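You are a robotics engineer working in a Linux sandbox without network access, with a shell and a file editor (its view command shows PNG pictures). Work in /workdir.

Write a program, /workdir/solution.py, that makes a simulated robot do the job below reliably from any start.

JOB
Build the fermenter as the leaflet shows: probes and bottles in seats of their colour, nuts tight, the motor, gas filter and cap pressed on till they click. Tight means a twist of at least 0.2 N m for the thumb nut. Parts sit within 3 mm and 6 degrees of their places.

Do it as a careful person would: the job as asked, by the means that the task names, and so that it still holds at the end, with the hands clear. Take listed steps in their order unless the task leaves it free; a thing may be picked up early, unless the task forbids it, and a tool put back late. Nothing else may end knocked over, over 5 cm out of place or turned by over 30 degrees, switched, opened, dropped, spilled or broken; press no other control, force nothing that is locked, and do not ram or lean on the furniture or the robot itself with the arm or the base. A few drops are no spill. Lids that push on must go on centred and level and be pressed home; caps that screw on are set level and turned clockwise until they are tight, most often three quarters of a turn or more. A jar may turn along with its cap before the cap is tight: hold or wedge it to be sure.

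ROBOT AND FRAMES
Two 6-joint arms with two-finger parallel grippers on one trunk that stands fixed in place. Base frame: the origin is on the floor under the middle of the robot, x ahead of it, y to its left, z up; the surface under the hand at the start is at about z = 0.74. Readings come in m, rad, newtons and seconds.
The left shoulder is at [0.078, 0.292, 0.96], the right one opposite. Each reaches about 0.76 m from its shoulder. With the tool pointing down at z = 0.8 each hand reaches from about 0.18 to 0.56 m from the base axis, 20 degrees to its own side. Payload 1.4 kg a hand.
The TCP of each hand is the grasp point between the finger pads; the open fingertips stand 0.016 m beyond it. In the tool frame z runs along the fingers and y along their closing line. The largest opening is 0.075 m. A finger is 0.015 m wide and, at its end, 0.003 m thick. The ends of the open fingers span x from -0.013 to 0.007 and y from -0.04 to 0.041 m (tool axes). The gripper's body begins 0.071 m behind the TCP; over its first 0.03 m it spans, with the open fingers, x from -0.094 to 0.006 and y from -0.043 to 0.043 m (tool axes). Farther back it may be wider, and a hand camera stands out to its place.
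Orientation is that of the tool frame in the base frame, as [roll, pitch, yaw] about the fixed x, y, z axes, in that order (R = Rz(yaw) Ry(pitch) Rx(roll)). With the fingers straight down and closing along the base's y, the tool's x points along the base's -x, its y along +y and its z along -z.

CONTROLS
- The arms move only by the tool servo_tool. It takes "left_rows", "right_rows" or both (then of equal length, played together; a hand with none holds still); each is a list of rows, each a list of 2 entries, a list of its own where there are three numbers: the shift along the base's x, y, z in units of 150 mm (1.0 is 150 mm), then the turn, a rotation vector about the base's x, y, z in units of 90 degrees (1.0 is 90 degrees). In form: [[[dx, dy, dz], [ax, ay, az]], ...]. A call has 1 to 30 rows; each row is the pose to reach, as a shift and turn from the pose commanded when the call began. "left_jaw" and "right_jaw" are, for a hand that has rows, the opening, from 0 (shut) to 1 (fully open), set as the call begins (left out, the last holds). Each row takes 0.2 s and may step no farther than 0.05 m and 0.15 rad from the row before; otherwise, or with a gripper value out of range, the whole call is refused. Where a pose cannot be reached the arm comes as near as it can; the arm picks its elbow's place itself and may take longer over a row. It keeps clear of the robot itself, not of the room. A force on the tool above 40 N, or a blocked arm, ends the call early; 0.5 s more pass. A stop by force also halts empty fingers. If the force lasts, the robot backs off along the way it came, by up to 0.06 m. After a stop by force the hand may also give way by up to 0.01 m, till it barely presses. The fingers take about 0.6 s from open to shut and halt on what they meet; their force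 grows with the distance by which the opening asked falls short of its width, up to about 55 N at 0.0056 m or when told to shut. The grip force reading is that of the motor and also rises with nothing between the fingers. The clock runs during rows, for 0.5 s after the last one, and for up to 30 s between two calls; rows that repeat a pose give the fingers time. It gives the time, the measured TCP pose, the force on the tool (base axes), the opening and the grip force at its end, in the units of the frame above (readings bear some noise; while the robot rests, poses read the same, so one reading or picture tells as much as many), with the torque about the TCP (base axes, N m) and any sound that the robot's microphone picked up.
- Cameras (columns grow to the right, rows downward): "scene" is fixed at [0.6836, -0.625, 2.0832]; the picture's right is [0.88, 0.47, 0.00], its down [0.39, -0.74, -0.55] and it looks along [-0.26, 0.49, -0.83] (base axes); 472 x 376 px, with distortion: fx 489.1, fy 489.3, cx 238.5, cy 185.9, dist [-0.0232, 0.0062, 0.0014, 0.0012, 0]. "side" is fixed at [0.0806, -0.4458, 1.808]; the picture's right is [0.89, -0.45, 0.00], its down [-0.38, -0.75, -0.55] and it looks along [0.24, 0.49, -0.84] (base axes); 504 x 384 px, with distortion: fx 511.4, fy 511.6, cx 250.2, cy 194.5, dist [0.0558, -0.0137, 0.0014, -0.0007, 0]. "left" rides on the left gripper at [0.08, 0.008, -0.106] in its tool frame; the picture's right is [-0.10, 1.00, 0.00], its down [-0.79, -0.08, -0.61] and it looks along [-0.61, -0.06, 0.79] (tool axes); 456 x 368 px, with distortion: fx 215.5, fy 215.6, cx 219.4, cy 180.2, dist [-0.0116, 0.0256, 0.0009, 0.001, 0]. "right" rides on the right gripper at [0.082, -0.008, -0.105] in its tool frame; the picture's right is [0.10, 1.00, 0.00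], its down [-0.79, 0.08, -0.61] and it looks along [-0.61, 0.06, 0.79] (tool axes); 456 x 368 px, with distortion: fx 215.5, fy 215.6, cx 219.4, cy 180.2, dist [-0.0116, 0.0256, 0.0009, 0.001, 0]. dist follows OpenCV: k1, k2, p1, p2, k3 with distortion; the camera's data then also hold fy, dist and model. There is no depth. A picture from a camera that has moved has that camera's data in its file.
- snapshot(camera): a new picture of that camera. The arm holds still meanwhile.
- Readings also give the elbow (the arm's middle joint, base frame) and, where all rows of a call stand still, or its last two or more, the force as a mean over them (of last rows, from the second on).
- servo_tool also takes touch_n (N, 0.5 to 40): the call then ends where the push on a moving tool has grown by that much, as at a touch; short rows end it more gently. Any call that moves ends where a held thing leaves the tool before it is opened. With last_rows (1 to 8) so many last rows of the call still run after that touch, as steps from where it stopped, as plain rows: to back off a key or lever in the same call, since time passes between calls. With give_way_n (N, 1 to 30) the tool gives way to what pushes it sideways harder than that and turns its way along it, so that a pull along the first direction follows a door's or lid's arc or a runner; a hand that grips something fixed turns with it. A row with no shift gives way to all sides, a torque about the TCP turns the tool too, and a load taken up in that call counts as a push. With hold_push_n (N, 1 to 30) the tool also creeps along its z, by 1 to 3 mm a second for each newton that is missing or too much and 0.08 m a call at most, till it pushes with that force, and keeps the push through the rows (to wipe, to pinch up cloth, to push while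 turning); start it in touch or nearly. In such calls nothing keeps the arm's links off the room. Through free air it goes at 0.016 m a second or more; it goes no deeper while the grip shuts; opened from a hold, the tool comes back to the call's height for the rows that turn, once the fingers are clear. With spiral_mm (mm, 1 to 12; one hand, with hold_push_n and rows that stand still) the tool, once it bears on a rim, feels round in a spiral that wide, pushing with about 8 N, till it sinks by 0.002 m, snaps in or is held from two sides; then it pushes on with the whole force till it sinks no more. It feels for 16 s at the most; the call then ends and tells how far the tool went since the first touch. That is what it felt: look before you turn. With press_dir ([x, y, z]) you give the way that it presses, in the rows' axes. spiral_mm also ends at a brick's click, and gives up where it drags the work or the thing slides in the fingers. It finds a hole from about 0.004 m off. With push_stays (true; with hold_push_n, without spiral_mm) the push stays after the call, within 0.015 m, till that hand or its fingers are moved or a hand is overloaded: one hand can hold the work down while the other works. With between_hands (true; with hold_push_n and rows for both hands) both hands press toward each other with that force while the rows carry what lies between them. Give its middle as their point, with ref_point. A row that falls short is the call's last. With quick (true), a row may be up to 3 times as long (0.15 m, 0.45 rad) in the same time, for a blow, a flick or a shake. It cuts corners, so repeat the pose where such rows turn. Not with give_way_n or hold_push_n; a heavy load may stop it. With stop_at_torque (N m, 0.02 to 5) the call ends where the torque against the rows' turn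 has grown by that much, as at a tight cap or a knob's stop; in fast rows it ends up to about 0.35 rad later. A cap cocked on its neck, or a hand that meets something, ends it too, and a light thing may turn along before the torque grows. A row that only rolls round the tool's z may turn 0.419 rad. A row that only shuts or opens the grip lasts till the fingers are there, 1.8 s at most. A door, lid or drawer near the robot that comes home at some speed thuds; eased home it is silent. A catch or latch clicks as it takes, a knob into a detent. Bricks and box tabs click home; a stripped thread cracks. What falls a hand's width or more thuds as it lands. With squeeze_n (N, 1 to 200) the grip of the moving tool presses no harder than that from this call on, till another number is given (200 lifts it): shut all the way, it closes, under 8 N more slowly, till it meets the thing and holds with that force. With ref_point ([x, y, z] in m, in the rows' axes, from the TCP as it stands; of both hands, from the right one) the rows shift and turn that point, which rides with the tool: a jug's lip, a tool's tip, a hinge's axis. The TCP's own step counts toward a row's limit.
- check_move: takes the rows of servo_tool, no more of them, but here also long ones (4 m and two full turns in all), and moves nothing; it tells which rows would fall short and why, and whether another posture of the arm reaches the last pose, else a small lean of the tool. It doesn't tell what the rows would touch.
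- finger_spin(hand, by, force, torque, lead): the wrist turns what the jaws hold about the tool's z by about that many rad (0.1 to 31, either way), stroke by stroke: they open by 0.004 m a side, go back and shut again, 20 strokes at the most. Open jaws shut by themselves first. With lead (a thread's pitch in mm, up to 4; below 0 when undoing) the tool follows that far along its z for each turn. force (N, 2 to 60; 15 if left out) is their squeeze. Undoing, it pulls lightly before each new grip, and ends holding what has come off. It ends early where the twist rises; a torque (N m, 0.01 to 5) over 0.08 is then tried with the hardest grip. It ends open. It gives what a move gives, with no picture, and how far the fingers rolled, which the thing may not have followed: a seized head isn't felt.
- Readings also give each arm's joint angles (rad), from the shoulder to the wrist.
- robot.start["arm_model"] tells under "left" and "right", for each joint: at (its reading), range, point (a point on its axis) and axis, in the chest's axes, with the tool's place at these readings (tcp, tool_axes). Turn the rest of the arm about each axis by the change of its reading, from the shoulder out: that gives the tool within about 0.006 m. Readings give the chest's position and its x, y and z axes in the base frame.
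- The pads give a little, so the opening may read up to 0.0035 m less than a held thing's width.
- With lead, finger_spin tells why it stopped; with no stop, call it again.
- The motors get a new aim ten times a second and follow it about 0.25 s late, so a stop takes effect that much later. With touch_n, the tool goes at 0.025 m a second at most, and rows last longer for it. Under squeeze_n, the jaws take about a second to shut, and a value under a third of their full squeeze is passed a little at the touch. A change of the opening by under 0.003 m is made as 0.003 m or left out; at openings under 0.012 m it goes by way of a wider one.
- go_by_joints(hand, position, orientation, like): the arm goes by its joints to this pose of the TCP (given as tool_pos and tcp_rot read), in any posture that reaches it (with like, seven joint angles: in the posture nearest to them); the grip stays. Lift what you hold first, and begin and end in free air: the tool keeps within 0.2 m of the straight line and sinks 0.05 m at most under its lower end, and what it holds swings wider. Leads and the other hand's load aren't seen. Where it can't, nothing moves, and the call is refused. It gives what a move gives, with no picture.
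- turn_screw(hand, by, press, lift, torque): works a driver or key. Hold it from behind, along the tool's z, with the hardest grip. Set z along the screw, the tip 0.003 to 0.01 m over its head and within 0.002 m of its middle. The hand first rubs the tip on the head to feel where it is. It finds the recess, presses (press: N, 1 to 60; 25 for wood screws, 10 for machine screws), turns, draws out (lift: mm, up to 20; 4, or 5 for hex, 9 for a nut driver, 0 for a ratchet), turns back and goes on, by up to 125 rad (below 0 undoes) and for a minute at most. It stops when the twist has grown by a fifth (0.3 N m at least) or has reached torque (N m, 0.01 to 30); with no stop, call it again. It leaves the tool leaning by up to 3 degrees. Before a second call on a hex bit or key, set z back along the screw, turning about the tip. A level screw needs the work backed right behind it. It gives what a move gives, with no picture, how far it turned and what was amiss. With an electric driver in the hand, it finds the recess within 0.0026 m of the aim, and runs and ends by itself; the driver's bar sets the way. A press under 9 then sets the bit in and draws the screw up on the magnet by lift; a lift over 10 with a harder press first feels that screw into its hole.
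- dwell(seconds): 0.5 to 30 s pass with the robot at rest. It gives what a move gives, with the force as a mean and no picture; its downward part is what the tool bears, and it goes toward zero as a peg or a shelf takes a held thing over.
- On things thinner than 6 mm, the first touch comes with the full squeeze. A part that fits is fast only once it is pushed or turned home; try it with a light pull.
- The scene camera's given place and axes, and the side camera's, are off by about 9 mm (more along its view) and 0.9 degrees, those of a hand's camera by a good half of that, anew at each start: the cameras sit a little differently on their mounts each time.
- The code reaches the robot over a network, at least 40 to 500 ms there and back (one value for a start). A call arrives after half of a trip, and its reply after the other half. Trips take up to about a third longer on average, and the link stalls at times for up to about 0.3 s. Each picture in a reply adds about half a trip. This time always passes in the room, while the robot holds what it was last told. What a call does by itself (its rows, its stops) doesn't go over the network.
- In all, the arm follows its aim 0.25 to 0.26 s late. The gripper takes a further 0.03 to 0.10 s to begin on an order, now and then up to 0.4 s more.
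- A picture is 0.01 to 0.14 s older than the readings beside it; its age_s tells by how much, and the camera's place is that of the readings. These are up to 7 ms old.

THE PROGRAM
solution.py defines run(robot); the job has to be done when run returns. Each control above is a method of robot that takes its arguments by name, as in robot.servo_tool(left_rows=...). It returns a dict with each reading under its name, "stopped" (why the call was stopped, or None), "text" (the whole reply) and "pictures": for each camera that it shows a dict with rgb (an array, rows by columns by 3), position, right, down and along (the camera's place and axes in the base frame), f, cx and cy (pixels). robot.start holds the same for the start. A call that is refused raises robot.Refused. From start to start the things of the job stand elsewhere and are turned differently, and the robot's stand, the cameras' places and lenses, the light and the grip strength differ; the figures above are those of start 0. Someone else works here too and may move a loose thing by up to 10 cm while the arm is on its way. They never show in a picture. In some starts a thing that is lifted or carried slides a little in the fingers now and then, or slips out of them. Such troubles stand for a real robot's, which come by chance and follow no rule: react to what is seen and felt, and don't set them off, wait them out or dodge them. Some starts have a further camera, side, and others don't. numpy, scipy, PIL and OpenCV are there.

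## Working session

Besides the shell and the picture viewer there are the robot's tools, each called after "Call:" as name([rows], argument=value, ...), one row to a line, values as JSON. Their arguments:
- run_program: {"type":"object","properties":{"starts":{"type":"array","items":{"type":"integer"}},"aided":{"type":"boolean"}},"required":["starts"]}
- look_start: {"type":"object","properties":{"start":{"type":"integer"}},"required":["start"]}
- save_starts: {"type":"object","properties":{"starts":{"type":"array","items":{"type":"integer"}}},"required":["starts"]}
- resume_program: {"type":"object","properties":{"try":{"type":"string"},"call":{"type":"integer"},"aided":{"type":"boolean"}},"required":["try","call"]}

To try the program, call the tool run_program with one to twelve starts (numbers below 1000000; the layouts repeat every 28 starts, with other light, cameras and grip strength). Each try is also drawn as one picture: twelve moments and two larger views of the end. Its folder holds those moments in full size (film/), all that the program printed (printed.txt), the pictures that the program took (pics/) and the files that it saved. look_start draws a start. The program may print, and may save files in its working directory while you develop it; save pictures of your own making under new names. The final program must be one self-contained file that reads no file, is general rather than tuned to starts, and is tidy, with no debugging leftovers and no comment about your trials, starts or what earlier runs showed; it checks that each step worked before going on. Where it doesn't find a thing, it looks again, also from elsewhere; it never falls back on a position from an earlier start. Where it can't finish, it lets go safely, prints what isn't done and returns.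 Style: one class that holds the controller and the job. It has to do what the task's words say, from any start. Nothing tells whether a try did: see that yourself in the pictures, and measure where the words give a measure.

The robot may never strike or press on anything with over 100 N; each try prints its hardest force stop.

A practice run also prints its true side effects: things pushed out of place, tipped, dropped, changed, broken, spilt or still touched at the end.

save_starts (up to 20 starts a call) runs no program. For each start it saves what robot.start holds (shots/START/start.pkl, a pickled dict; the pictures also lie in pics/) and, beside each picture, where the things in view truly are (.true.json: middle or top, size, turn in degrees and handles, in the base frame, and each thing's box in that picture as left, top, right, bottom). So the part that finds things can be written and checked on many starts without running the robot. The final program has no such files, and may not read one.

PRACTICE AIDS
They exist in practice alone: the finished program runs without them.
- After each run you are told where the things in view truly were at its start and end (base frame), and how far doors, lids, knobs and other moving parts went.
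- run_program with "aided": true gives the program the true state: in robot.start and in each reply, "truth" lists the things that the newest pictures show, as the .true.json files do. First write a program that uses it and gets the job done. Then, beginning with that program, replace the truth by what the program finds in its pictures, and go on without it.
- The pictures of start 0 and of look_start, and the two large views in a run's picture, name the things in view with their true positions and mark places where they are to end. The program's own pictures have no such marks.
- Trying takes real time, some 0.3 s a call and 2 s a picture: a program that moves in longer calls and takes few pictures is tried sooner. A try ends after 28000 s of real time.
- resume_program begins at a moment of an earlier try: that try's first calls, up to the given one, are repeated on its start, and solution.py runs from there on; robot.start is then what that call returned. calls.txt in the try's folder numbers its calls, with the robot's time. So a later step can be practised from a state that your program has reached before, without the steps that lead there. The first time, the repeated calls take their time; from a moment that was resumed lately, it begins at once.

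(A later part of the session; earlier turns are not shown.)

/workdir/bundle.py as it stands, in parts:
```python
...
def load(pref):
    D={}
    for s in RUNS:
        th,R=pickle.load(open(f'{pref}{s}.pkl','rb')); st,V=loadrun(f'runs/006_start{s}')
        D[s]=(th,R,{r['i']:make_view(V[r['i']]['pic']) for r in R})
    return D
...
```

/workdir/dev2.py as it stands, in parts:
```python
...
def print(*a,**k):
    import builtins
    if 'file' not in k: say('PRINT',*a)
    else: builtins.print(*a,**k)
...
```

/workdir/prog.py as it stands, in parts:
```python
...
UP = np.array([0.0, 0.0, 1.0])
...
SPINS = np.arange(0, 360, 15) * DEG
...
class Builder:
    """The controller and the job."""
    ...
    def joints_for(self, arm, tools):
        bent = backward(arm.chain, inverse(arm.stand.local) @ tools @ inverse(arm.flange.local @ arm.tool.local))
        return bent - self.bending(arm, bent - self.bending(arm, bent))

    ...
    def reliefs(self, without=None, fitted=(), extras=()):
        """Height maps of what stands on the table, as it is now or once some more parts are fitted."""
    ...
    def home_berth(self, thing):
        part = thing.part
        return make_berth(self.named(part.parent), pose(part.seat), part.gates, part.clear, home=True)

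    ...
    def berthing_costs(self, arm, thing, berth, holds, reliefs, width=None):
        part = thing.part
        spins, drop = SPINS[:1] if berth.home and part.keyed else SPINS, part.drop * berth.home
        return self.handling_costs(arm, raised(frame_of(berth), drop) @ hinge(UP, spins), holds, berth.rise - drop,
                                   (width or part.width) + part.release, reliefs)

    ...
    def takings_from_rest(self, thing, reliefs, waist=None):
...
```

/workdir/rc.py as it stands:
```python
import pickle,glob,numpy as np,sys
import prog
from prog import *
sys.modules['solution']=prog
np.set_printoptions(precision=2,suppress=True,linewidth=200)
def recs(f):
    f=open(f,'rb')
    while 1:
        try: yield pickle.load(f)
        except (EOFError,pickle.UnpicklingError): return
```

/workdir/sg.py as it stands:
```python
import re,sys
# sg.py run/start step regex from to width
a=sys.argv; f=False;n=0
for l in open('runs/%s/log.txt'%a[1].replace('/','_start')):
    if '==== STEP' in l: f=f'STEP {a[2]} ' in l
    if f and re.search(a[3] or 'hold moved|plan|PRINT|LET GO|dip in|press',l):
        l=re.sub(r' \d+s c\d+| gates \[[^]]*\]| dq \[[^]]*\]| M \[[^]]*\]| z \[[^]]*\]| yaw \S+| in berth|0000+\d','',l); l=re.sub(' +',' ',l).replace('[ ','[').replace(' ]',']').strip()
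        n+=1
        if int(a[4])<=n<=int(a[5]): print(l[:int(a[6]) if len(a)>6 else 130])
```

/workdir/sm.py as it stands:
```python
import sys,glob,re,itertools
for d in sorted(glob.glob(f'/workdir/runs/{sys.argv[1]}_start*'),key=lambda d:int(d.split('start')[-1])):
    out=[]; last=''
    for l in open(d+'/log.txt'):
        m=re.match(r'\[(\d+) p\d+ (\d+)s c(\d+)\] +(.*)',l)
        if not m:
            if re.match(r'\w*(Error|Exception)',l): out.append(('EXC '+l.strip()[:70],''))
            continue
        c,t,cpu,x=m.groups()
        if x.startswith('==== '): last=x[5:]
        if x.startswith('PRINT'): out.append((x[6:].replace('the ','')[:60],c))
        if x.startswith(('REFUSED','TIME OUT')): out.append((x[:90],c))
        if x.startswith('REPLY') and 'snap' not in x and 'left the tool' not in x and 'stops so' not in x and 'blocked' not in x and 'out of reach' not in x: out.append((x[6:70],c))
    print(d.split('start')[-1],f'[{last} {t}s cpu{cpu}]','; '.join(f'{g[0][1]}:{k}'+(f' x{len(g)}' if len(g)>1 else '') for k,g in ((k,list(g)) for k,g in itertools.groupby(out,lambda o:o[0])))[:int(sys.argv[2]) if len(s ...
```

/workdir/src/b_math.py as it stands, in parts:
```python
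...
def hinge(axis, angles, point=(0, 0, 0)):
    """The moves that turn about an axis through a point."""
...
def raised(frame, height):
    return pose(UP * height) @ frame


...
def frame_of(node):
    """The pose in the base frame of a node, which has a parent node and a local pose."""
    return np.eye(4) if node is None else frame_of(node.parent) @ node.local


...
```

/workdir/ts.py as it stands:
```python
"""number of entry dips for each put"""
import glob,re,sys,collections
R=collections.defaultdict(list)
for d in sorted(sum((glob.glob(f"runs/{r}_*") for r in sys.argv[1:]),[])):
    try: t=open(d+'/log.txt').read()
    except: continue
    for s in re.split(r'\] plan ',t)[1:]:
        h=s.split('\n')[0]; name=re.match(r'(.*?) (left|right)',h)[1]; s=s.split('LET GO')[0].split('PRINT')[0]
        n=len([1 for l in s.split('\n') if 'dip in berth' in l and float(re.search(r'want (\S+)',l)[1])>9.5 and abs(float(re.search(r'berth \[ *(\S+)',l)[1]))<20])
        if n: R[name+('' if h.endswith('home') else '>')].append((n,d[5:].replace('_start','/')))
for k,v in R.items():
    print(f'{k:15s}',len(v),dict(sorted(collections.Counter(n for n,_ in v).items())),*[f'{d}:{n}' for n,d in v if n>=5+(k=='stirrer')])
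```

Call:
run_program(starts=[1025,1026,1027,1028,1029,1030,1031,1032,1033,1034,1035,1023], aided=true)

```text
start 1025: the program ran to its end; ended at 2566 s after 1185 calls; force stops 0; side effects: none; picture: runs/039_start1025/film.png
truly, at the start (base frame, m): culture vessel middle [0.557, 0.312, 0.792], turned 176.0 degrees; baffle cage middle [0.673, 0.505, 0.784], turned -37.0 degrees; sealing ring middle [0.391, 0.329, 0.748], turned -167.0 degrees; fermenter head middle [0.393, 0.535, 0.755], turned 157.0 degrees; stirrer middle [0.661, -0.255, 0.812], turned 122.0 degrees; blue acidity probe middle [0.531, -0.238, 0.83], turned -90.0 degrees; yellow temperature probe middle [0.531, -0.148, 0.83], turned -90.0 degrees; black sampling tube middle [0.531, -0.328, 0.823], turned -90.0 degrees; green gas tube middle [0.531, -0.193, 0.827], turned -90.0 degrees; red condenser middle [0.531, -0.283, 0.886], turned -90.0 degrees; acid bottle middle [0.286, 0.039, 0.778], turned -160.0 degrees; alkali bottle middle [0.265, -0.364, 0.778], turned -83.0 degrees; inoculum vial middle [0.367, -0.084, 0.772], turned 3.0 degrees; thumb nut middle [0.437, -0.282, 0.749], turned 125.0 degrees; thumb nut middle [0.288, -0.272, 0.749], turned 110.0 degrees; thumb nut middle [0.27, -0.11, 0.749], turned -159.0 degrees
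truly, at the end (base frame, m): culture vessel middle [0.431, 0.099, 0.808], turned 131.0 degrees; baffle cage middle [0.431, 0.099, 0.804], turned -70.0 degrees; sealing ring middle [0.43, 0.1, 0.856], turned 81.0 degrees; fermenter head middle [0.445, 0.1, 0.879], turned -90.0 degrees; stirrer middle [0.431, 0.1, 0.854], turned 137.0 degrees; blue acidity probe middle [0.403, 0.121, 0.856], turned -45.0 degrees; yellow temperature probe middle [0.403, 0.079, 0.856], turned -74.0 degrees; black sampling tube middle [0.443, 0.066, 0.849], turned -31.0 degrees; green gas tube middle [0.443, 0.134, 0.853], turned -46.0 degrees; red condenser middle [0.468, 0.101, 0.912], turned -77.0 degrees; acid bottle middle [0.485, 0.21, 0.793], turned -115.0 degrees; alkali bottle middle [0.486, -0.011, 0.793], turned 38.0 degrees; inoculum vial middle [0.364, -0.013, 0.787], turned 18.0 degrees; thumb nut middle [0.404, 0.173, 0.883], turned -174.0 degrees; thumb nut middle [0.509, 0.1, 0.883], turned -4.0 degrees; thumb nut middle [0.404, 0.027, 0.883], turned -40.0 degrees

start 1026: the program ran to its end; ended at 1684 s after 825 calls; force stops 0; side effects: none; picture: runs/039_start1026/film.png
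truly, at the start (base frame, m): culture vessel middle [0.433, 0.468, 0.792], turned 164.0 degrees; baffle cage middle [0.449, 0.639, 0.784], turned -174.0 degrees; sealing ring middle [0.23, 0.431, 0.748], turned -85.0 degrees; fermenter head middle [0.238, 0.628, 0.755], turned -171.0 degrees; stirrer middle [0.488, 0.113, 0.812], turned 130.0 degrees; blue acidity probe middle [0.431, -0.138, 0.83], turned -90.0 degrees; yellow temperature probe middle [0.431, -0.048, 0.83], turned -90.0 degrees; black sampling tube middle [0.431, -0.228, 0.823], turned -90.0 degrees; green gas tube middle [0.431, -0.093, 0.827], turned -90.0 degrees; red condenser middle [0.431, -0.183, 0.886], turned -90.0 degrees; acid bottle middle [0.287, -0.062, 0.778], turned 45.0 degrees; alkali bottle middle [0.489, -0.027, 0.778], turned 31.0 degrees; inoculum vial middle [0.195, 0.072, 0.772], turned -17.0 degrees; thumb nut middle [0.195, 0.209, 0.749], turned 75.0 degrees; thumb nut middle [0.352, -0.07, 0.749], turned -110.0 degrees; thumb nut middle [0.179, -0.087, 0.749], turned 59.0 degrees
truly, at the end (base frame, m): culture vessel middle [0.33, 0.2, 0.807], turned 91.0 degrees; baffle cage middle [0.33, 0.2, 0.804], turned 63.0 degrees; sealing ring middle [0.33, 0.199, 0.856], turned -113.0 degrees; fermenter head middle [0.344, 0.2, 0.879], turned -90.0 degrees; stirrer middle [0.33, 0.199, 0.854], turned 145.0 degrees; blue acidity probe middle [0.301, 0.221, 0.856], turned -75.0 degrees; yellow temperature probe middle [0.301, 0.178, 0.856], turned 0.0 degrees; black sampling tube middle [0.341, 0.166, 0.849], turned -15.0 degrees; green gas tube middle [0.342, 0.233, 0.853], turned 29.0 degrees; red condenser middle [0.367, 0.2, 0.912], turned -111.0 degrees; acid bottle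 middle [0.387, 0.309, 0.793], turned 121.0 degrees; alkali bottle middle [0.385, 0.09, 0.793], turned 77.0 degrees; inoculum vial middle [0.266, 0.087, 0.787], turned -77.0 degrees; thumb nut middle [0.304, 0.127, 0.883], turned 154.0 degrees; thumb nut middle [0.409, 0.2, 0.883], turned -78.0 degrees; thumb nut middle [0.304, 0.273, 0.883], turned -56.0 degrees

start 1027: the program ran to its end; ended at 1510 s after 779 calls; force stops 0; side effects: none; picture: runs/039_start1027/film.png
truly, at the start (base frame, m): culture vessel middle [0.438, 0.254, 0.792], turned 80.0 degrees; baffle cage middle [0.511, 0.443, 0.784], turned 92.0 degrees; sealing ring middle [0.253, 0.23, 0.748], turned 18.0 degrees; fermenter head middle [0.288, 0.472, 0.755], turned -178.0 degrees; stirrer middle [0.331, -0.534, 0.812], turned -15.0 degrees; blue acidity probe middle [0.431, -0.338, 0.83], turned -90.0 degrees; yellow temperature probe middle [0.431, -0.248, 0.83], turned -90.0 degrees; black sampling tube middle [0.431, -0.428, 0.823], turned -90.0 degrees; green gas tube middle [0.431, -0.293, 0.827], turned -90.0 degrees; red condenser middle [0.431, -0.383, 0.886], turned -90.0 degrees; acid bottle middle [0.252, -0.289, 0.778], turned 13.0 degrees; alkali bottle middle [0.232, -0.392, 0.778], turned 89.0 degrees; inoculum vial middle [0.317, -0.251, 0.772], turned 124.0 degrees; thumb nut middle [0.179, -0.076, 0.749], turned -118.0 degrees; thumb nut middle [0.244, -0.238, 0.749], turned -1.0 degrees; thumb nut middle [0.452, -0.548, 0.749], turned 118.0 degrees
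truly, at the end (base frame, m): culture vessel middle [0.331, 0.0, 0.807], turned -10.0 degrees; baffle cage middle [0.33, 0.0, 0.804], turned 32.0 degrees; sealing ring middle [0.332, 0.001, 0.856], turned -73.0 degrees; fermenter head middle [0.344, 0.0, 0.879], turned -90.0 degrees; stirrer middle [0.33, 0.0, 0.854], turned 76.0 degrees; blue acidity probe middle [0.301, 0.021, 0.856], turned -30.0 degrees; yellow temperature probe middle [0.301, -0.021, 0.856], turned -105.0 degrees; black sampling tube middle [0.342, -0.034, 0.849], turned -30.0 degrees; green gas tube middle [0.342, 0.034, 0.853], turned 30.0 degrees; red condenser middle [0.366, 0.0, 0.912], turned 23.0 degrees; acid bottle middle [0.385, 0.11, 0.793], turned 104.0 degrees; alkali bottle middle [0.385, -0.11, 0.793], turned 150.0 degrees; inoculum vial middle [0.265, -0.114, 0.787], turned -42.0 degrees; thumb nut middle [0.304, 0.073, 0.883], turned 123.0 degrees; thumb nut middle [0.304, -0.073, 0.883], turned -80.0 degrees; thumb nut middle [0.409, 0.0, 0.883], turned 72.0 degrees

start 1028: the program ran to its end; ended at 1557 s after 805 calls; force stops 0; side effects: none; picture: runs/039_start1028/film.png
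truly, at the start (base frame, m): culture vessel middle [0.498, 0.353, 0.792], turned -61.0 degrees; baffle cage middle [0.458, 0.525, 0.784], turned -22.0 degrees; sealing ring middle [0.326, 0.342, 0.748], turned 4.0 degrees; fermenter head middle [0.266, 0.541, 0.755], turned -92.0 degrees; stirrer middle [0.572, -0.289, 0.812], turned -72.0 degrees; blue acidity probe middle [0.481, -0.238, 0.83], turned -90.0 degrees; yellow temperature probe middle [0.481, -0.148, 0.83], turned -90.0 degrees; black sampling tube middle [0.481, -0.328, 0.823], turned -90.0 degrees; green gas tube middle [0.481, -0.193, 0.827], turned -90.0 degrees; red condenser middle [0.481, -0.283, 0.886], turned -90.0 degrees; acid bottle middle [0.574, -0.358, 0.778], turned 112.0 degrees; alkali bottle middle [0.314, -0.279, 0.778], turned 12.0 degrees; inoculum vial middle [0.217, -0.048, 0.772], turned 85.0 degrees; thumb nut middle [0.227, -0.226, 0.749], turned -149.0 degrees; thumb nut middle [0.594, -0.12, 0.749], turned -93.0 degrees; thumb nut middle [0.362, -0.078, 0.749], turned -160.0 degrees
truly, at the end (base frame, m): culture vessel middle [0.381, 0.099, 0.807], turned -152.0 degrees; baffle cage middle [0.381, 0.099, 0.804], turned -91.0 degrees; sealing ring middle [0.382, 0.1, 0.856], turned -42.0 degrees; fermenter head middle [0.394, 0.1, 0.879], turned -90.0 degrees; stirrer middle [0.38, 0.1, 0.854], turned -42.0 degrees; blue acidity probe middle [0.352, 0.121, 0.856], turned -1.0 degrees; yellow temperature probe middle [0.351, 0.079, 0.856], turned -90.0 degrees; black sampling tube middle [0.392, 0.066, 0.849], turned -60.0 degrees; green gas tube middle [0.392, 0.134, 0.853], turned -45.0 degrees; red condenser middle [0.416, 0.1, 0.912], turned -81.0 degrees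; acid bottle middle [0.436, 0.211, 0.793], turned -113.0 degrees; alkali bottle middle [0.435, -0.01, 0.793], turned -18.0 degrees; inoculum vial middle [0.315, -0.014, 0.787], turned -49.0 degrees; thumb nut middle [0.354, 0.027, 0.883], turned 80.0 degrees; thumb nut middle [0.354, 0.173, 0.883], turned -96.0 degrees; thumb nut middle [0.459, 0.1, 0.883], turned 168.0 degrees

start 1029: the program ran to its end; ended at 1718 s after 893 calls; force stops 0; side effects: none; picture: runs/039_start1029/film.png
truly, at the start (base frame, m): culture vessel middle [0.56, 0.271, 0.792], turned -170.0 degrees; baffle cage middle [0.601, 0.467, 0.784], turned 52.0 degrees; sealing ring middle [0.353, 0.274, 0.748], turned -88.0 degrees; fermenter head middle [0.329, 0.455, 0.755], turned 173.0 degrees; stirrer middle [0.659, -0.251, 0.812], turned 122.0 degrees; blue acidity probe middle [0.531, -0.288, 0.83], turned -90.0 degrees; yellow temperature probe middle [0.531, -0.198, 0.83], turned -90.0 degrees; black sampling tube middle [0.531, -0.378, 0.823], turned -90.0 degrees; green gas tube middle [0.531, -0.243, 0.827], turned -90.0 degrees; red condenser middle [0.531, -0.333, 0.886], turned -90.0 degrees; acid bottle middle [0.416, -0.282, 0.778], turned 63.0 degrees; alkali bottle middle [0.323, -0.346, 0.778], turned 172.0 degrees; inoculum vial middle [0.384, -0.13, 0.772], turned 37.0 degrees; thumb nut middle [0.441, -0.167, 0.749], turned -58.0 degrees; thumb nut middle [0.418, -0.449, 0.749], turned -6.0 degrees; thumb nut middle [0.353, -0.477, 0.749], turned 69.0 degrees
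truly, at the end (base frame, m): culture vessel middle [0.431, 0.05, 0.807], turned 127.0 degrees; baffle cage middle [0.431, 0.049, 0.804], turned -59.0 degrees; sealing ring middle [0.431, 0.051, 0.856], turned -134.0 degrees; fermenter head middle [0.444, 0.05, 0.879], turned -90.0 degrees; stirrer middle [0.43, 0.049, 0.854], turned 168.0 degrees; blue acidity probe middle [0.402, 0.071, 0.856], turned 14.0 degrees; yellow temperature probe middle [0.402, 0.029, 0.856], turned -60.0 degrees; black sampling tube middle [0.442, 0.015, 0.849], turned -47.0 degrees; green gas tube middle [0.441, 0.083, 0.853], turned -59.0 degrees; red condenser middle [0.466, 0.05, 0.912], turned -60.0 degrees; acid bottle middle [0.485, 0.16, 0.793], turned 123.0 degrees; alkali bottle middle [0.485, -0.06, 0.793], turned 127.0 degrees; inoculum vial middle [0.365, -0.063, 0.787], turned 22.0 degrees; thumb nut middle [0.404, -0.023, 0.883], turned 151.0 degrees; thumb nut middle [0.404, 0.123, 0.883], turned 14.0 degrees; thumb nut middle [0.509, 0.05, 0.883], turned 80.0 degrees

start 1030: the program ran to its end; ended at 1598 s after 852 calls; force stops 0; side effects: none; picture: runs/039_start1030/film.png
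truly, at the start (base frame, m): culture vessel middle [0.498, 0.355, 0.792], turned -9.0 degrees; baffle cage middle [0.6, 0.521, 0.784], turned 111.0 degrees; sealing ring middle [0.268, 0.336, 0.748], turned -106.0 degrees; fermenter head middle [0.307, 0.52, 0.755], turned -173.0 degrees; stirrer middle [0.659, -0.312, 0.812], turned -58.0 degrees; blue acidity probe middle [0.481, -0.238, 0.83], turned -90.0 degrees; yellow temperature probe middle [0.481, -0.148, 0.83], turned -90.0 degrees; black sampling tube middle [0.481, -0.328, 0.823], turned -90.0 degrees; green gas tube middle [0.481, -0.193, 0.827], turned -90.0 degrees; red condenser middle [0.481, -0.283, 0.886], turned -90.0 degrees; acid bottle middle [0.227, -0.124, 0.778], turned -108.0 degrees; alkali bottle middle [0.591, -0.172, 0.778], turned -75.0 degrees; inoculum vial middle [0.231, -0.246, 0.772], turned -60.0 degrees; thumb nut middle [0.242, -0.196, 0.749], turned 110.0 degrees; thumb nut middle [0.252, 0.046, 0.749], turned -94.0 degrees; thumb nut middle [0.282, -0.097, 0.749], turned -82.0 degrees
truly, at the end (base frame, m): culture vessel middle [0.381, 0.099, 0.807], turned -84.0 degrees; baffle cage middle [0.381, 0.098, 0.804], turned 50.0 degrees; sealing ring middle [0.38, 0.099, 0.856], turned -92.0 degrees; fermenter head middle [0.394, 0.1, 0.879], turned -90.0 degrees; stirrer middle [0.38, 0.1, 0.854], turned -10.0 degrees; blue acidity probe middle [0.352, 0.121, 0.856], turned -120.0 degrees; yellow temperature probe middle [0.352, 0.08, 0.856], turned -75.0 degrees; black sampling tube middle [0.392, 0.066, 0.849], turned -60.0 degrees; green gas tube middle [0.392, 0.134, 0.853], turned -58.0 degrees; red condenser middle [0.416, 0.1, 0.912], turned -60.0 degrees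; acid bottle middle [0.436, 0.211, 0.793], turned -64.0 degrees; alkali bottle middle [0.435, -0.01, 0.793], turned -60.0 degrees; inoculum vial middle [0.315, -0.013, 0.787], turned 59.0 degrees; thumb nut middle [0.354, 0.173, 0.883], turned 42.0 degrees; thumb nut middle [0.354, 0.027, 0.883], turned -152.0 degrees; thumb nut middle [0.459, 0.1, 0.883], turned 58.0 degrees

start 1031: the program ran to its end; ended at 1638 s after 816 calls; force stops 0; side effects: none; picture: runs/039_start1031/film.png
truly, at the start (base frame, m): culture vessel middle [0.436, 0.296, 0.792], turned -70.0 degrees; baffle cage middle [0.55, 0.476, 0.784], turned -173.0 degrees; sealing ring middle [0.251, 0.303, 0.748], turned -90.0 degrees; fermenter head middle [0.353, 0.509, 0.755], turned 116.0 degrees; stirrer middle [0.428, -0.428, 0.812], turned 150.0 degrees; blue acidity probe middle [0.481, -0.288, 0.83], turned -90.0 degrees; yellow temperature probe middle [0.481, -0.198, 0.83], turned -90.0 degrees; black sampling tube middle [0.481, -0.378, 0.823], turned -90.0 degrees; green gas tube middle [0.481, -0.243, 0.827], turned -90.0 degrees; red condenser middle [0.481, -0.333, 0.886], turned -90.0 degrees; acid bottle middle [0.645, -0.373, 0.778], turned -93.0 degrees; alkali bottle middle [0.293, -0.159, 0.778], turned 38.0 degrees; inoculum vial middle [0.396, -0.243, 0.772], turned 9.0 degrees; thumb nut middle [0.248, -0.402, 0.749], turned 7.0 degrees; thumb nut middle [0.288, -0.235, 0.749], turned 101.0 degrees; thumb nut middle [0.612, -0.169, 0.749], turned -23.0 degrees
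truly, at the end (base frame, m): culture vessel middle [0.38, 0.051, 0.807], turned -161.0 degrees; baffle cage middle [0.379, 0.052, 0.804], turned 92.0 degrees; sealing ring middle [0.38, 0.05, 0.856], turned -134.0 degrees; fermenter head middle [0.395, 0.051, 0.879], turned -90.0 degrees; stirrer middle [0.38, 0.051, 0.854], turned -179.0 degrees; blue acidity probe middle [0.352, 0.072, 0.856], turned -90.0 degrees; yellow temperature probe middle [0.352, 0.03, 0.856], turned -61.0 degrees; black sampling tube middle [0.392, 0.017, 0.849], turned -59.0 degrees; green gas tube middle [0.392, 0.085, 0.853], turned -31.0 degrees; red condenser middle [0.417, 0.05, 0.912], turned 0.0 degrees; acid bottle middle [0.435, 0.16, 0.793], turned -3.0 degrees; alkali bottle middle [0.435, -0.06, 0.793], turned -7.0 degrees; inoculum vial middle [0.315, -0.063, 0.787], turned 40.0 degrees; thumb nut middle [0.354, -0.023, 0.883], turned 93.0 degrees; thumb nut middle [0.354, 0.123, 0.883], turned -165.0 degrees; thumb nut middle [0.459, 0.05, 0.883], turned -98.0 degrees

start 1032: the program ran to its end; ended at 1878 s after 857 calls; force stops 0; side effects: none; picture: runs/039_start1032/film.png
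truly, at the start (base frame, m): culture vessel middle [0.508, 0.273, 0.792], turned -107.0 degrees; baffle cage middle [0.645, 0.468, 0.784], turned -102.0 degrees; sealing ring middle [0.345, 0.277, 0.748], turned -82.0 degrees; fermenter head middle [0.357, 0.456, 0.755], turned 178.0 degrees; stirrer middle [0.272, -0.142, 0.812], turned 66.0 degrees; blue acidity probe middle [0.531, -0.288, 0.83], turned -90.0 degrees; yellow temperature probe middle [0.531, -0.198, 0.83], turned -90.0 degrees; black sampling tube middle [0.531, -0.378, 0.823], turned -90.0 degrees; green gas tube middle [0.531, -0.243, 0.827], turned -90.0 degrees; red condenser middle [0.531, -0.333, 0.886], turned -90.0 degrees; acid bottle middle [0.274, -0.275, 0.778], turned 54.0 degrees; alkali bottle middle [0.683, -0.333, 0.778], turned 109.0 degrees; inoculum vial middle [0.587, -0.054, 0.772], turned 107.0 degrees; thumb nut middle [0.648, -0.262, 0.749], turned 141.0 degrees; thumb nut middle [0.395, -0.358, 0.749], turned 40.0 degrees; thumb nut middle [0.427, -0.294, 0.749], turned -144.0 degrees
truly, at the end (base frame, m): culture vessel middle [0.431, 0.05, 0.808], turned -168.0 degrees; baffle cage middle [0.43, 0.049, 0.804], turned -180.0 degrees; sealing ring middle [0.431, 0.049, 0.856], turned -98.0 degrees; fermenter head middle [0.444, 0.05, 0.879], turned -90.0 degrees; stirrer middle [0.43, 0.05, 0.854], turned 80.0 degrees; blue acidity probe middle [0.402, 0.071, 0.856], turned -91.0 degrees; yellow temperature probe middle [0.401, 0.028, 0.856], turned -59.0 degrees; black sampling tube middle [0.442, 0.015, 0.849], turned -46.0 degrees; green gas tube middle [0.442, 0.084, 0.853], turned -29.0 degrees; red condenser middle [0.467, 0.05, 0.912], turned -44.0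 degrees; acid bottle middle [0.486, 0.16, 0.793], turned 83.0 degrees; alkali bottle middle [0.486, -0.059, 0.793], turned 110.0 degrees; inoculum vial middle [0.365, -0.064, 0.787], turned 138.0 degrees; thumb nut middle [0.404, -0.023, 0.883], turned 170.0 degrees; thumb nut middle [0.509, 0.05, 0.883], turned 12.0 degrees; thumb nut middle [0.404, 0.123, 0.884], turned -86.0 degrees

start 1033: the program ran to its end; ended at 1691 s after 821 calls; force stops 0; side effects: none; picture: runs/039_start1033/film.png
truly, at the start (base frame, m): culture vessel middle [0.482, 0.286, 0.792], turned -22.0 degrees; baffle cage middle [0.534, 0.495, 0.784], turned 90.0 degrees; sealing ring middle [0.268, 0.277, 0.748], turned -89.0 degrees; fermenter head middle [0.293, 0.442, 0.755], turned -176.0 degrees; stirrer middle [0.405, -0.22, 0.812], turned -100.0 degrees; blue acidity probe middle [0.481, -0.288, 0.83], turned -90.0 degrees; yellow temperature probe middle [0.481, -0.198, 0.83], turned -90.0 degrees; black sampling tube middle [0.481, -0.378, 0.823], turned -90.0 degrees; green gas tube middle [0.481, -0.243, 0.827], turned -90.0 degrees; red condenser middle [0.481, -0.333, 0.886], turned -90.0 degrees; acid bottle middle [0.582, -0.31, 0.778], turned -30.0 degrees; alkali bottle middle [0.574, -0.418, 0.778], turned -11.0 degrees; inoculum vial middle [0.304, -0.314, 0.772], turned 94.0 degrees; thumb nut middle [0.252, 0.018, 0.749], turned 0.0 degrees; thumb nut middle [0.381, -0.279, 0.749], turned -4.0 degrees; thumb nut middle [0.327, -0.254, 0.749], turned 120.0 degrees
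truly, at the end (base frame, m): culture vessel middle [0.38, 0.05, 0.807], turned -83.0 degrees; baffle cage middle [0.38, 0.051, 0.804], turned 29.0 degrees; sealing ring middle [0.38, 0.05, 0.856], turned -105.0 degrees; fermenter head middle [0.394, 0.051, 0.879], turned -90.0 degrees; stirrer middle [0.38, 0.05, 0.854], turned -69.0 degrees; blue acidity probe middle [0.352, 0.071, 0.856], turned -90.0 degrees; yellow temperature probe middle [0.351, 0.029, 0.856], turned -59.0 degrees; black sampling tube middle [0.392, 0.016, 0.849], turned -45.0 degrees; green gas tube middle [0.392, 0.084, 0.853], turned -44.0 degrees; red condenser middle [0.417, 0.051, 0.912], turned 0.0 degrees; acid bottle middle [0.435, 0.16, 0.793], turned -150.0 degrees; alkali bottle middle [0.436, -0.06, 0.793], turned 19.0 degrees; inoculum vial middle [0.316, -0.062, 0.787], turned 34.0 degrees; thumb nut middle [0.354, -0.023, 0.883], turned -107.0 degrees; thumb nut middle [0.459, 0.05, 0.883], turned -83.0 degrees; thumb nut middle [0.354, 0.123, 0.883], turned 72.0 degrees

start 1034: the program ran to its end; ended at 1682 s after 781 calls; force stops 0; side effects: none; picture: runs/039_start1034/film.png
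truly, at the start (base frame, m): culture vessel middle [0.489, 0.37, 0.792], turned -84.0 degrees; baffle cage middle [0.6, 0.562, 0.784], turned -56.0 degrees; sealing ring middle [0.263, 0.397, 0.748], turned -99.0 degrees; fermenter head middle [0.338, 0.593, 0.755], turned -6.0 degrees; stirrer middle [0.561, -0.135, 0.812], turned -78.0 degrees; blue acidity probe middle [0.481, -0.188, 0.83], turned -90.0 degrees; yellow temperature probe middle [0.481, -0.098, 0.83], turned -90.0 degrees; black sampling tube middle [0.481, -0.278, 0.823], turned -90.0 degrees; green gas tube middle [0.481, -0.143, 0.827], turned -90.0 degrees; red condenser middle [0.481, -0.233, 0.886], turned -90.0 degrees; acid bottle middle [0.307, -0.071, 0.778], turned 73.0 degrees; alkali bottle middle [0.323, -0.185, 0.778], turned -128.0 degrees; inoculum vial middle [0.419, -0.421, 0.772], turned -13.0 degrees; thumb nut middle [0.373, -0.042, 0.749], turned -87.0 degrees; thumb nut middle [0.221, -0.229, 0.749], turned -3.0 degrees; thumb nut middle [0.391, -0.103, 0.749], turned 94.0 degrees
truly, at the end (base frame, m): culture vessel middle [0.381, 0.151, 0.807], turned -159.0 degrees; baffle cage middle [0.38, 0.15, 0.804], turned -101.0 degrees; sealing ring middle [0.381, 0.151, 0.856], turned 170.0 degrees; fermenter head middle [0.394, 0.15, 0.879], turned -90.0 degrees; stirrer middle [0.38, 0.149, 0.854], turned -35.0 degrees; blue acidity probe middle [0.351, 0.171, 0.856], turned -76.0 degrees; yellow temperature probe middle [0.351, 0.129, 0.856], turned -75.0 degrees; black sampling tube middle [0.392, 0.116, 0.849], turned -60.0 degrees; green gas tube middle [0.392, 0.184, 0.853], turned -105.0 degrees; red condenser middle [0.416, 0.15, 0.912], turned -74.0 degrees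; acid bottle middle [0.436, 0.261, 0.793], turned 133.0 degrees; alkali bottle middle [0.436, 0.04, 0.793], turned -113.0 degrees; inoculum vial middle [0.314, 0.037, 0.787], turned -178.0 degrees; thumb nut middle [0.354, 0.077, 0.883], turned -119.0 degrees; thumb nut middle [0.459, 0.15, 0.883], turned 10.0 degrees; thumb nut middle [0.354, 0.223, 0.883], turned 160.0 degrees

start 1035: the program ran to its end; ended at 1567 s after 818 calls; force stops 0; side effects: none; picture: runs/039_start1035/film.png
truly, at the start (base frame, m): culture vessel middle [0.474, 0.375, 0.792], turned 167.0 degrees; baffle cage middle [0.458, 0.646, 0.784], turned 73.0 degrees; sealing ring middle [0.285, 0.407, 0.748], turned -105.0 degrees; fermenter head middle [0.244, 0.606, 0.755], turned 104.0 degrees; stirrer middle [0.499, -0.052, 0.812], turned -142.0 degrees; blue acidity probe middle [0.431, -0.188, 0.83], turned -90.0 degrees; yellow temperature probe middle [0.431, -0.098, 0.83], turned -90.0 degrees; black sampling tube middle [0.431, -0.278, 0.823], turned -90.0 degrees; green gas tube middle [0.431, -0.143, 0.827], turned -90.0 degrees; red condenser middle [0.431, -0.233, 0.886], turned -90.0 degrees; acid bottle middle [0.3, -0.106, 0.778], turned -97.0 degrees; alkali bottle middle [0.226, -0.327, 0.778], turned 76.0 degrees; inoculum vial middle [0.323, -0.277, 0.772], turned -83.0 degrees; thumb nut middle [0.334, -0.048, 0.749], turned 143.0 degrees; thumb nut middle [0.176, 0.092, 0.749], turned -102.0 degrees; thumb nut middle [0.235, -0.091, 0.749], turned 170.0 degrees
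truly, at the end (base frame, m): culture vessel middle [0.332, 0.15, 0.807], turned 62.0 degrees; baffle cage middle [0.332, 0.151, 0.804], turned -63.0 degrees; sealing ring middle [0.332, 0.15, 0.856], turned 180.0 degrees; fermenter head middle [0.344, 0.151, 0.879], turned -90.0 degrees; stirrer middle [0.33, 0.15, 0.854], turned -127.0 degrees; blue acidity probe middle [0.302, 0.172, 0.856], turned -62.0 degrees; yellow temperature probe middle [0.301, 0.13, 0.856], turned -90.0 degrees; black sampling tube middle [0.342, 0.117, 0.849], turned -75.0 degrees; green gas tube middle [0.342, 0.185, 0.853], turned -45.0 degrees; red condenser middle [0.366, 0.15, 0.912], turned -45.0 degrees; acid bottle middle [0.386, 0.26, 0.793], turned -7.0 degrees; alkali bottle middle [0.385, 0.04, 0.793], turned 31.0 degrees; inoculum vial middle [0.265, 0.037, 0.787], turned 127.0 degrees; thumb nut middle [0.409, 0.15, 0.883], turned -175.0 degrees; thumb nut middle [0.304, 0.223, 0.883], turned -130.0 degrees; thumb nut middle [0.304, 0.077, 0.883], turned 39.0 degrees

start 1023: the program ran to its end; ended at 1725 s after 810 calls; force stops 0; side effects: none; picture: runs/039_start1023/film.png
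truly, at the start (base frame, m): culture vessel middle [0.415, 0.245, 0.792], turned 18.0 degrees; baffle cage middle [0.497, 0.409, 0.784], turned -170.0 degrees; sealing ring middle [0.223, 0.227, 0.748], turned -92.0 degrees; fermenter head middle [0.248, 0.479, 0.755], turned 81.0 degrees; stirrer middle [0.212, -0.188, 0.756], turned 53.0 degrees; blue acidity probe middle [0.431, -0.338, 0.83], turned -90.0 degrees; yellow temperature probe middle [0.431, -0.248, 0.83], turned -90.0 degrees; black sampling tube middle [0.431, -0.428, 0.823], turned -90.0 degrees; green gas tube middle [0.431, -0.293, 0.827], turned -90.0 degrees; red condenser middle [0.431, -0.383, 0.886], turned -90.0 degrees; acid bottle middle [0.349, -0.214, 0.778], turned -85.0 degrees; alkali bottle middle [0.481, -0.509, 0.778], turned -91.0 degrees; inoculum vial middle [0.512, -0.032, 0.772], turned 146.0 degrees; thumb nut middle [0.321, -0.353, 0.749], turned -128.0 degrees; thumb nut middle [0.174, -0.275, 0.749], turned -42.0 degrees; thumb nut middle [0.282, -0.238, 0.749], turned 18.0 degrees
truly, at the end (base frame, m): culture vessel middle [0.331, -0.001, 0.807], turned -42.0 degrees; baffle cage middle [0.33, 0.001, 0.804], turned 143.0 degrees; sealing ring middle [0.332, -0.002, 0.856], turned -77.0 degrees; fermenter head middle [0.344, 0.0, 0.879], turned -90.0 degrees; stirrer middle [0.331, -0.001, 0.854], turned -9.0 degrees; blue acidity probe middle [0.302, 0.021, 0.856], turned -31.0 degrees; yellow temperature probe middle [0.302, -0.022, 0.856], turned -121.0 degrees; black sampling tube middle [0.342, -0.035, 0.849], turned -30.0 degrees; green gas tube middle [0.342, 0.034, 0.853], turned 32.0 degrees; red condenser middle [0.367, -0.001, 0.912], turned 47.0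 degrees; acid bottle middle [0.385, 0.11, 0.793], turned -85.0 degrees; alkali bottle middle [0.386, -0.111, 0.793], turned -19.0 degrees; inoculum vial middle [0.265, -0.113, 0.787], turned 146.0 degrees; thumb nut middle [0.409, 0.0, 0.883], turned 68.0 degrees; thumb nut middle [0.304, -0.073, 0.883], turned 45.0 degrees; thumb nut middle [0.304, 0.073, 0.883], turned -126.0 degrees
```

```bash
cd /workdir; python sm.py 039 600
```

```text
1023 [ALL DONE 1725s cpu220] 411:stirrer: it is not where it was; 751:alkali bottle: stopped in row 5 (right hand): held thing lef; 810:The fermenter is built.
1025 [ALL DONE 2566s cpu309] 77:vessel: stopped in row 5 (left hand): held thing left tool; ; 178:ring: stopped in row 5 (left hand): held thing left tool; co; 197:ring: stopped in row 6 (left hand): held thing left tool; co; 276:nut: stopped in row 7 (left hand): held thing left tool; com; 458:nut: stopped in row 5 (left hand): held thing left tool; com; 781:across black tube; 843:across blue probe; 975:across condenser; 1185:The fermenter is built.
1026 [ALL DONE 1684s cpu168] 63:vessel: it is not where it was; 825:The fermenter is built.
1027 [ALL DONE 1510s cpu128] 779:The fermenter is built.
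1028 [ALL DONE 1557s cpu115] 617:condenser: fingers missed it; 805:The fermenter is built.
1029 [ALL DONE 1718s cpu125] 535:green tube: it can't be put there as it is held; 893:The fermenter is built.
1030 [ALL DONE 1598s cpu138] 852:The fermenter is built.
1031 [ALL DONE 1638s cpu134] 84:cage: it rolls between fingers; 136:ring: it is not where it was; 816:The fermenter is built.
1032 [ALL DONE 1878s cpu169] 87:cage: it rolls between fingers; 528:yellow probe: it can't be put there as it is held; 857:The fermenter is built.
1033 [ALL DONE 1691s cpu140] 701:filter: it can't be put there as it is held; 821:The fermenter is built.
1034 [ALL DONE 1682s cpu133] 781:The fermenter is built.
1035 [ALL DONE 1567s cpu122] 818:The fermenter is built.
```

```bash
cd /workdir; grep -a "SCREWED" runs/039_start1032/log.txt | sed -E 's/ +/ /g; s/ [0-9]+s c[0-9]+\]/]/' | cut -c1-110; python ts.py 039 | sed -E 's/ +/ /g' | tr '\n' ';'; echo; python sg.py 039/1029 9 "plan|PRINT|hold moved" 0 14 150;  python sg.py 039/1032 8 "plan|PRINT|hold moved" 0 10 150; python sg.py 039/1033 15 "plan|PRINT|hold moved" 0 10 150; python sg.py 039/1028 13 "plan|PRINT|jaws" 0 8 150
```

```text
[261 p55] SCREWED False [ 0.3 0.1 -6.6] TRUE [ 78.2 -0.3 145. ] z [135. 154.] tilt 0 yaw 79.0 est [ 78.1 0.1 1
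[314 p62] SCREWED False [ 0.2 0.6 -6.9] TRUE [-26.7 72.7 144. ] z [135. 154.] tilt 0 yaw 115.0 est [-26.5 73.7
[383 p72] SCREWED False [-0.2 0.1 -7. ] TRUE [-26.7 -73.3 144. ] z [135. 154.] tilt 0 yaw -26.0 est [-26.7 -73
[414 p74] SCREWED True [-0. 0. -8.] TRUE [ 78.2 -0.3 143. ] z [134. 153.] tilt 0 yaw 24.0 est [ 77.9 -0. 142.9
[435 p76] SCREWED True [ 0.1 0.4 -8. ] TRUE [-26.7 72.7 144. ] z [134. 153.] tilt 0 yaw -64.0 est [-26.4 73.5 
[458 p78] SCREWED True [-0.2 0.1 -7.5] TRUE [-26.7 -73.3 144. ] z [134. 153.] tilt 0 yaw 175.0 est [-26.8 -73.
[470 p80] SCREWED True [-0.1 -0.2 -7.6] TRUE [ 78.2 -0.3 143. ] z [134. 153.] tilt 0 yaw 12.0 est [ 77.9 -0.2 
[479 p82] SCREWED True [-0.1 0.5 -7.6] TRUE [-26.7 72.7 144. ] z [134. 153.] tilt 0 yaw -86.0 est [-26.6 73.7 
[491 p84] SCREWED True [ 0.1 0.6 -8. ] TRUE [-26.7 -73.3 143. ] z [134. 153.] tilt 0 yaw 170.0 est [-26.5 -72.
vessel 11 {1: 11};ring 12 {1: 9, 2: 3};head 11 {1: 10, 2: 1};nut 35 {1: 19, 2: 15, 3: 1};stirrer 12 {1: 2, 2: 10};yellow probe 11 {1: 11};green tube 12 {1: 10, 2: 2};black tube 12 {1: 9, 2: 2, 3: 1};blue probe 12 {1: 11, 2: 1};motor 12 {1: 12};condenser 12 {1: 11, 3: 1};cap 12 {1: 7, 2: 5};filter 12 {1: 8, 2: 4};acid bottle 12 {1: 11, 2: 1};alkali bottle 11 {1: 9, 2: 2};vial 11 {1: 10, 2: 1};cage 11 {1: 11};blue probe> 2 {1: 1, 3: 1};condenser> 2 {1: 2};green tube> 1 {1: 1};
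[521 p90] plan green tube right cost 8.8 [531.2 -238.1 888.1] tilt 35 hd 15 0.0356 home
[535 p92] hold moved [-0.2 -0.1 -0.4][0.4 -9.3 -0.3] TRUE [100.2 -292.4 208.] tilt 1 est [101.6 -292.9 208.3]
[535 p92] PRINT green tube: it can't be put there as it is held
[536 p93] plan green tube right cost 14.8 held None [535.7 -192. 753.9]
[538 p94] hold moved [0. 0. -0.1][0.7 0.9 -0.5] TRUE [97.2 -248.3 201.] tilt 1 est [97.8 -249.5 202.]
[542 p95] hold moved [-0. 0. 0.][0.1 0.6 -0.1] TRUE [101.2 -249.3 197.] tilt 1 est [101.6 -249.3 197.4]
[559 p96] plan green tube right cost 8.8 [532.7 -192.7 886.7] tilt 40 hd 15 0.0356 home
[573 p98] hold moved [-0.4 -0.1 -0.6][0.9 -4.5 -0.7] TRUE [101.2 -246.3 207.] tilt 0 est [103.5 -246.8 206.9]
[575 p99] hold moved [0.1 -0. -0.3][-0.7 -0.8 0.6] TRUE [13.2 29.7 230.] tilt 1 est [14.2 30.5 229.8]
[580 p100] hold moved [0.1 -0. -0.2][-0.5 -1.6 0.4] TRUE [11.2 32.7 226.] tilt 2 est [11.8 33.9 225.7]
[519 p90] plan yellow probe right cost 4.5 [529.3 -200.9 887.6] tilt 20 hd 15 0.0356 home
[528 p92] hold moved [-0.5 -0. 0.1][-8.2 -14.8 3.] TRUE [101.2 -248.3 193.] tilt 0 est [102.1 -248.4 193.4]
[528 p92] PRINT yellow probe: it can't be put there as it is held
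[529 p93] plan yellow probe right cost 12.5 held None [533.3 -200.5 769.8]
[532 p94] hold moved [-0. 0. -0.][0.6 -0.8 -0.2] TRUE [97.2 -250.3 185.] tilt 3 est [98.8 -249.8 185.4]
[534 p95] hold moved [0.1 0. -0.1][0.1 -0.9 -0.] TRUE [101.2 -249.3 179.] tilt 2 est [102.4 -249.1 179.6]
[545 p96] plan yellow probe right cost 3.6 [529.3 -201.7 887.] tilt 30 hd 15 0.0356 home
[553 p98] hold moved [-0.4 0.2 -0.1][1.4 -3.7 -0.8] TRUE [100.2 -248.3 191.] tilt 0 est [101.4 -247.8 191.]
[555 p99] hold moved [-0.2 -0.1 0.1][-0.7 5.5 0.4] TRUE [-32.8 -24.3 217.] tilt 1 est [-31.9 -22.6 217.2]
[559 p100] hold moved [-0.1 -0. 0.1][-0.1 1. 0.1] TRUE [-29.8 -21.3 213.] tilt 1 est [-28.8 -20.1 212.5]
[689 p122] plan filter right cost 18.0 [652.8 -184.7 764.4] tilt 24 hd 105 0.035 [232.1 36.3 740.]
[701 p125] hold moved [0. -1.4 -0.3][-6.2 -12.9 6.3]
[701 p125] PRINT filter: it can't be put there as it is held
[702 p126] plan filter right cost 7.2 held None home
[705 p127] hold moved [-0.1 0. 0.1][-1.4 0.5 -0.1]
[710 p128] hold moved [-0.1 0. 0.1][-1.9 -0.9 0.6]
[604 p105] plan condenser right cost 12.2 [478.9 -279.3 940.7] tilt 40 hd 0 0.0183 home
[617 p107] jaws (0,) op 0.0 F [0. -0.5 1.] 18.6
[617 p107] PRINT condenser: the fingers missed it
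[618 p107] jaws (0.005,) op 6.0 F [0.1 -0.8 0.7] 0.1
[620 p108] plan condenser right cost 12.2 [478.9 -279.3 940.6] tilt 40 hd 0 0.0183 home
[627 p110] jaws (0,) op 10.5 F [0.2 0.9 -0.1] 33.6
[642 p113] jaws (0.0175,) op 17.7 F [-0.7 -0.1 -0.5] 0.1
```

```bash
cd /workdir; python sg.py 039/1025 10 "plan|PRINT|ACROSS|want [12][0-9]" 0 14 170; python sg.py 039/1025 11 "plan|PRINT|ACROSS|want [12][0-9]" 0 18 170; python sg.py 039/1025 13 "plan|PRINT|ACROSS|want [12][0-9]" 0 18 170
```

```text
[735 p148] plan black tube right cost 12.2 [528.7 -318. 880.8] tilt 50 hd 30 0.0356 home
[758 p152] dip [-0.7 -0.7 107.3] axis [25.1 8.2] want 18.0 op 16.6 F [-0.7 -1.1 2.1]
[772 p153] dip [-0.4 0.3 108.1] axis [21.4 2.7] want 18.5 op 16.6 F [-3.2 -2.7 1.]
[780 p153] dip [-0.5 0.3 108.5] axis [20.2 1.5] want 17.9 op 16.6 F [-1.6 -2.2 2.]
[781 p153] PRINT across black tube
[781 p153] ACROSS before [-0.7 0.1 112.2] axis [15.6 -1.5] TRUE [14.2 -32.3 226.] tilt 2 est [12.2 -33.9 220.5]
[784 p154] ACROSS after [0.4 4.1 114.8] axis [8.6 -26.1] TRUE [12.2 -31.3 221.] tilt 2 est [12.9 -31.8 223.2]
[790 p155] dip [-0.5 -1.1 101.4] axis [32.1 -3.4] want 10.9 op 16.6 F [-3.2 -1.5 -0.5]
[799 p156] plan blue probe right cost 18.4 [528.1 -224.5 890.3] tilt 30 hd -15 0.0356 [532.1 -135.7 759.8]
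[818 p160] dip [0.2 -0.4 99.8] axis [40.1 3.9] want 15.4 op 16.8 F [-1.5 -0.3 2.]
[830 p161] dip [-0.1 0.3 99.6] axis [26.6 -1.5] want 14.6 op 16.8 F [-1.7 -0.3 2.3]
[839 p161] dip [-0.1 -0.2 99.7] axis [22.1 6.4] want 15.6 op 16.8 F [-3.3 -0.5 1.1]
[843 p161] PRINT across blue probe
[843 p161] ACROSS before [0.5 -0.1 108.4] axis [2.6 0.] TRUE [105.3 -248.3 198.] tilt 3 est [101.2 -248.8 198.2]
[847 p162] ACROSS after [9. 0.7 109.9] axis [-57.3 -4.4] TRUE [104.3 -248.3 199.] tilt 4 est [105.5 -248.3 199.5]
[854 p163] dip [-0.8 -0.1 94.7] axis [-6.3 -3.3] want 14.0 op 16.8 F [-1.1 -0.8 -1.4]
[863 p164] plan blue probe left cost 6.6 [528.8 -131.9 887.1] tilt 56 hd -45 0.0356 home
[887 p168] dip [0.8 -0.2 94.5] axis [39.1 -19.7] want 18.9 op 16.8 F [-0.2 1.1 -0.4]
[924 p174] plan condenser right cost 15.3 [527.7 -270.7 938.5] tilt 55 hd 0 0.0183 home
[948 p179] dip [0.2 0.6 22.8] axis [17. 5.8] want 15.7 op 10.6 F [-2. -2.8 0.9]
[962 p180] dip [1. 1.1 22.5] axis [16.3 5.6] want 14.0 op 10.6 F [-1.9 -2. 0.7]
[971 p180] dip [0. 0.8 23.] axis [12.5 10.7] want 14.0 op 10.6 F [-0.9 -1. 1.2]
[975 p180] PRINT across condenser
[975 p180] ACROSS before [0.7 0.8 34.8] axis [-1. 0.6] TRUE [39.2 0.7 206.] tilt 5 est [37.5 1.1 206.1]
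[978 p181] ACROSS after [-3.1 -1.7 35.4] axis [73.5 32.8] TRUE [38.2 0.7 207.] tilt 5 est [37.5 0.3 206.6]
[985 p182] dip [-0.2 -0.9 19.9] axis [82.6 42.9] want 21.2 op 10.6 F [-0.2 -0.2 0.7]
```

```bash
cd /workdir; cat > t12.py <<'EOF'
from rc import *
class Refused(Exception): pass
np.set_printoptions(precision=2,suppress=True,linewidth=200)
for r,i in (('039_start1032',8),('039_start1029',9)):
    s=Builder.__new__(Builder); s.__dict__.update(pickle.load(open(f'runs/{r}/state{i}.pkl','rb'))[0])
    t=s.parts[i]; R=s.reliefs(t); tk=s.takings_from_rest(t,R); a=s.arms[1]; b=s.home_berth(t)
    C=s.berthing_costs(a,t,b,tk.holds,R); print(r,'take',tk.costs[1]); print(' put',C.min(1))
    for k in range(len(C)):
        if np.isfinite(C[k].min()):
            T=raised(frame_of(b),b.rise)@hinge(UP,SPINS[C[k].argmin()])@tk.holds[k]; q=s.joints_for(a,T); print('  ',-20+5*k,np.isfinite(C[k]).sum(),(q-a.chain.low),(a.chain.high-q))
EOF
python t12.py; sed -n 126,162p src/b_math.py
```

```text
039_start1032 take [6.21 5.68  inf  inf  inf  inf  inf  inf 1.45 1.75 2.53 3.28 4.2  5.26 6.04 6.11]
 put [ inf  inf  inf  inf  inf  inf  inf  inf 3.03 3.03 3.03 3.03 3.03 3.03 1.23 1.34]
   20 1 [3.33 2.29 0.07 2.94 1.5  2.04] [2.25 1.29 2.43 0.11 1.55 2.06]
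   25 4 [3.33 2.12 0.37 2.72 1.5  2.04] [2.26 1.45 2.13 0.33 1.55 2.06]
   30 6 [3.33 2.01 0.57 2.54 1.5  2.04] [2.26 1.57 1.92 0.51 1.55 2.06]
   35 6 [3.33 1.91 0.75 2.37 1.5  2.04] [2.26 1.67 1.75 0.68 1.55 2.06]
   40 6 [3.32 1.83 0.9  2.21 1.5  2.04] [2.26 1.75 1.59 0.84 1.56 2.06]
   45 6 [3.32 1.75 1.04 2.06 1.49 2.04] [2.26 1.82 1.45 0.99 1.56 2.05]
   50 7 [3.39 1.71 1.14 1.94 1.75 2.26] [2.19 1.87 1.35 1.11 1.31 1.84]
   55 7 [3.4  1.66 1.26 1.79 1.77 2.25] [2.18 1.92 1.23 1.27 1.28 1.85]
039_start1029 take [6.08  inf  inf  inf  inf  inf  inf  inf 1.45 1.9  2.53 3.3  4.22 5.29 6.08 6.09]
 put [  inf   inf   inf   inf   inf   inf   inf   inf   inf   inf   inf  5.5   5.61  6.12  6.28 11.46]
   35 1 [3.38 2.3  0.04 2.66 1.55 2.07] [2.2  1.28 2.45 0.39 1.5  2.03]
   40 3 [3.34 2.16 0.33 2.45 1.36 1.83] [2.24 1.42 2.17 0.6  1.69 2.27]
   45 4 [3.28 2.12 0.41 2.38 1.13 1.6 ] [2.3  1.45 2.08 0.67 1.92 2.5 ]
   50 2 [3.27 2.03 0.6  2.2  1.08 1.62] [2.32 1.54 1.89 0.85 1.97 2.47]
   55 2 [3.25 1.97 0.76 2.03 1.04 1.65] [2.33 1.61 1.73 1.03 2.02 2.44]
def backward(chain, tools):
    """The joint angles for tool poses. Out of reach, the elbow comes out at its limit."""
    def solve(tools):
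        points, axes = chain.points, chain.axes
        move = tools @ inverse(chain.tool)
        waist = swing(axes[0], chain.wrist - points[0], apply(move, chain.wrist) - points[0])
        move = hinge(axes[0], -waist, points[0]) @ move
        pitch = swing(axes[1], axes[5], move[..., :3, :3] @ axes[5])
        reach = apply(move, chain.wrist) + apply(hinge(axes[1], pitch), points[3] - chain.wrist) - points[1]
        move = hinge(axes[1], -pitch) @ move
        lean = swing(axes[4], axes[5], move[..., :3, :3] @ axes[5])
        roll = swing(axes[5], axes[4], (hinge(axes[4], -lean) @ move)[..., :3, :3] @ axes[4])
        upper, fore = length(points[2] - points[1]), length(points[3] - points[2])
        cosine = (length(reach) ** 2 - upper ** 2 - fore ** 2) / (2 * upper * fore)
        bend = np.arccos(np.clip(cosine, -1, np.cos(LEAST_BEND)))
        lift = swing(axes[1], points[2] - points[1], reach)
        lift = lift - np.arctan2(fore * np.sin(bend), upper + fore * np.cos(bend))
        bend = bend - chain.bend
        return wrap(chain.at + np.stack([waist, lift, bend, pitch - lift - bend, lean, roll], -1))

    rough = solve(tools)
    return rough + np.clip(rough - solve(forward(chain, rough)), -0.01, 0.01)


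def joint_room(chain, joints):
    return np.minimum(joints - chain.low, chain.high - joints).min(-1)


def even_rows(chain, path, stride):
    """The joint angles, after the first of a path, that step the tool by at most a stride."""
    rows = []
    for start, end in zip(path, path[1:]):
        tools = forward(chain, np.linspace(start, end, 9))
        steps = inverse(tools[:-1]) @ tools[1:]
        longest = max(length(steps[:, :3, 3]).max(), length(rotation_vector(steps)).max() / 3)
        rows.extend(np.linspace(start, end, int(8 * longest / stride) + 2)[1:])
    return np.array(rows)
```

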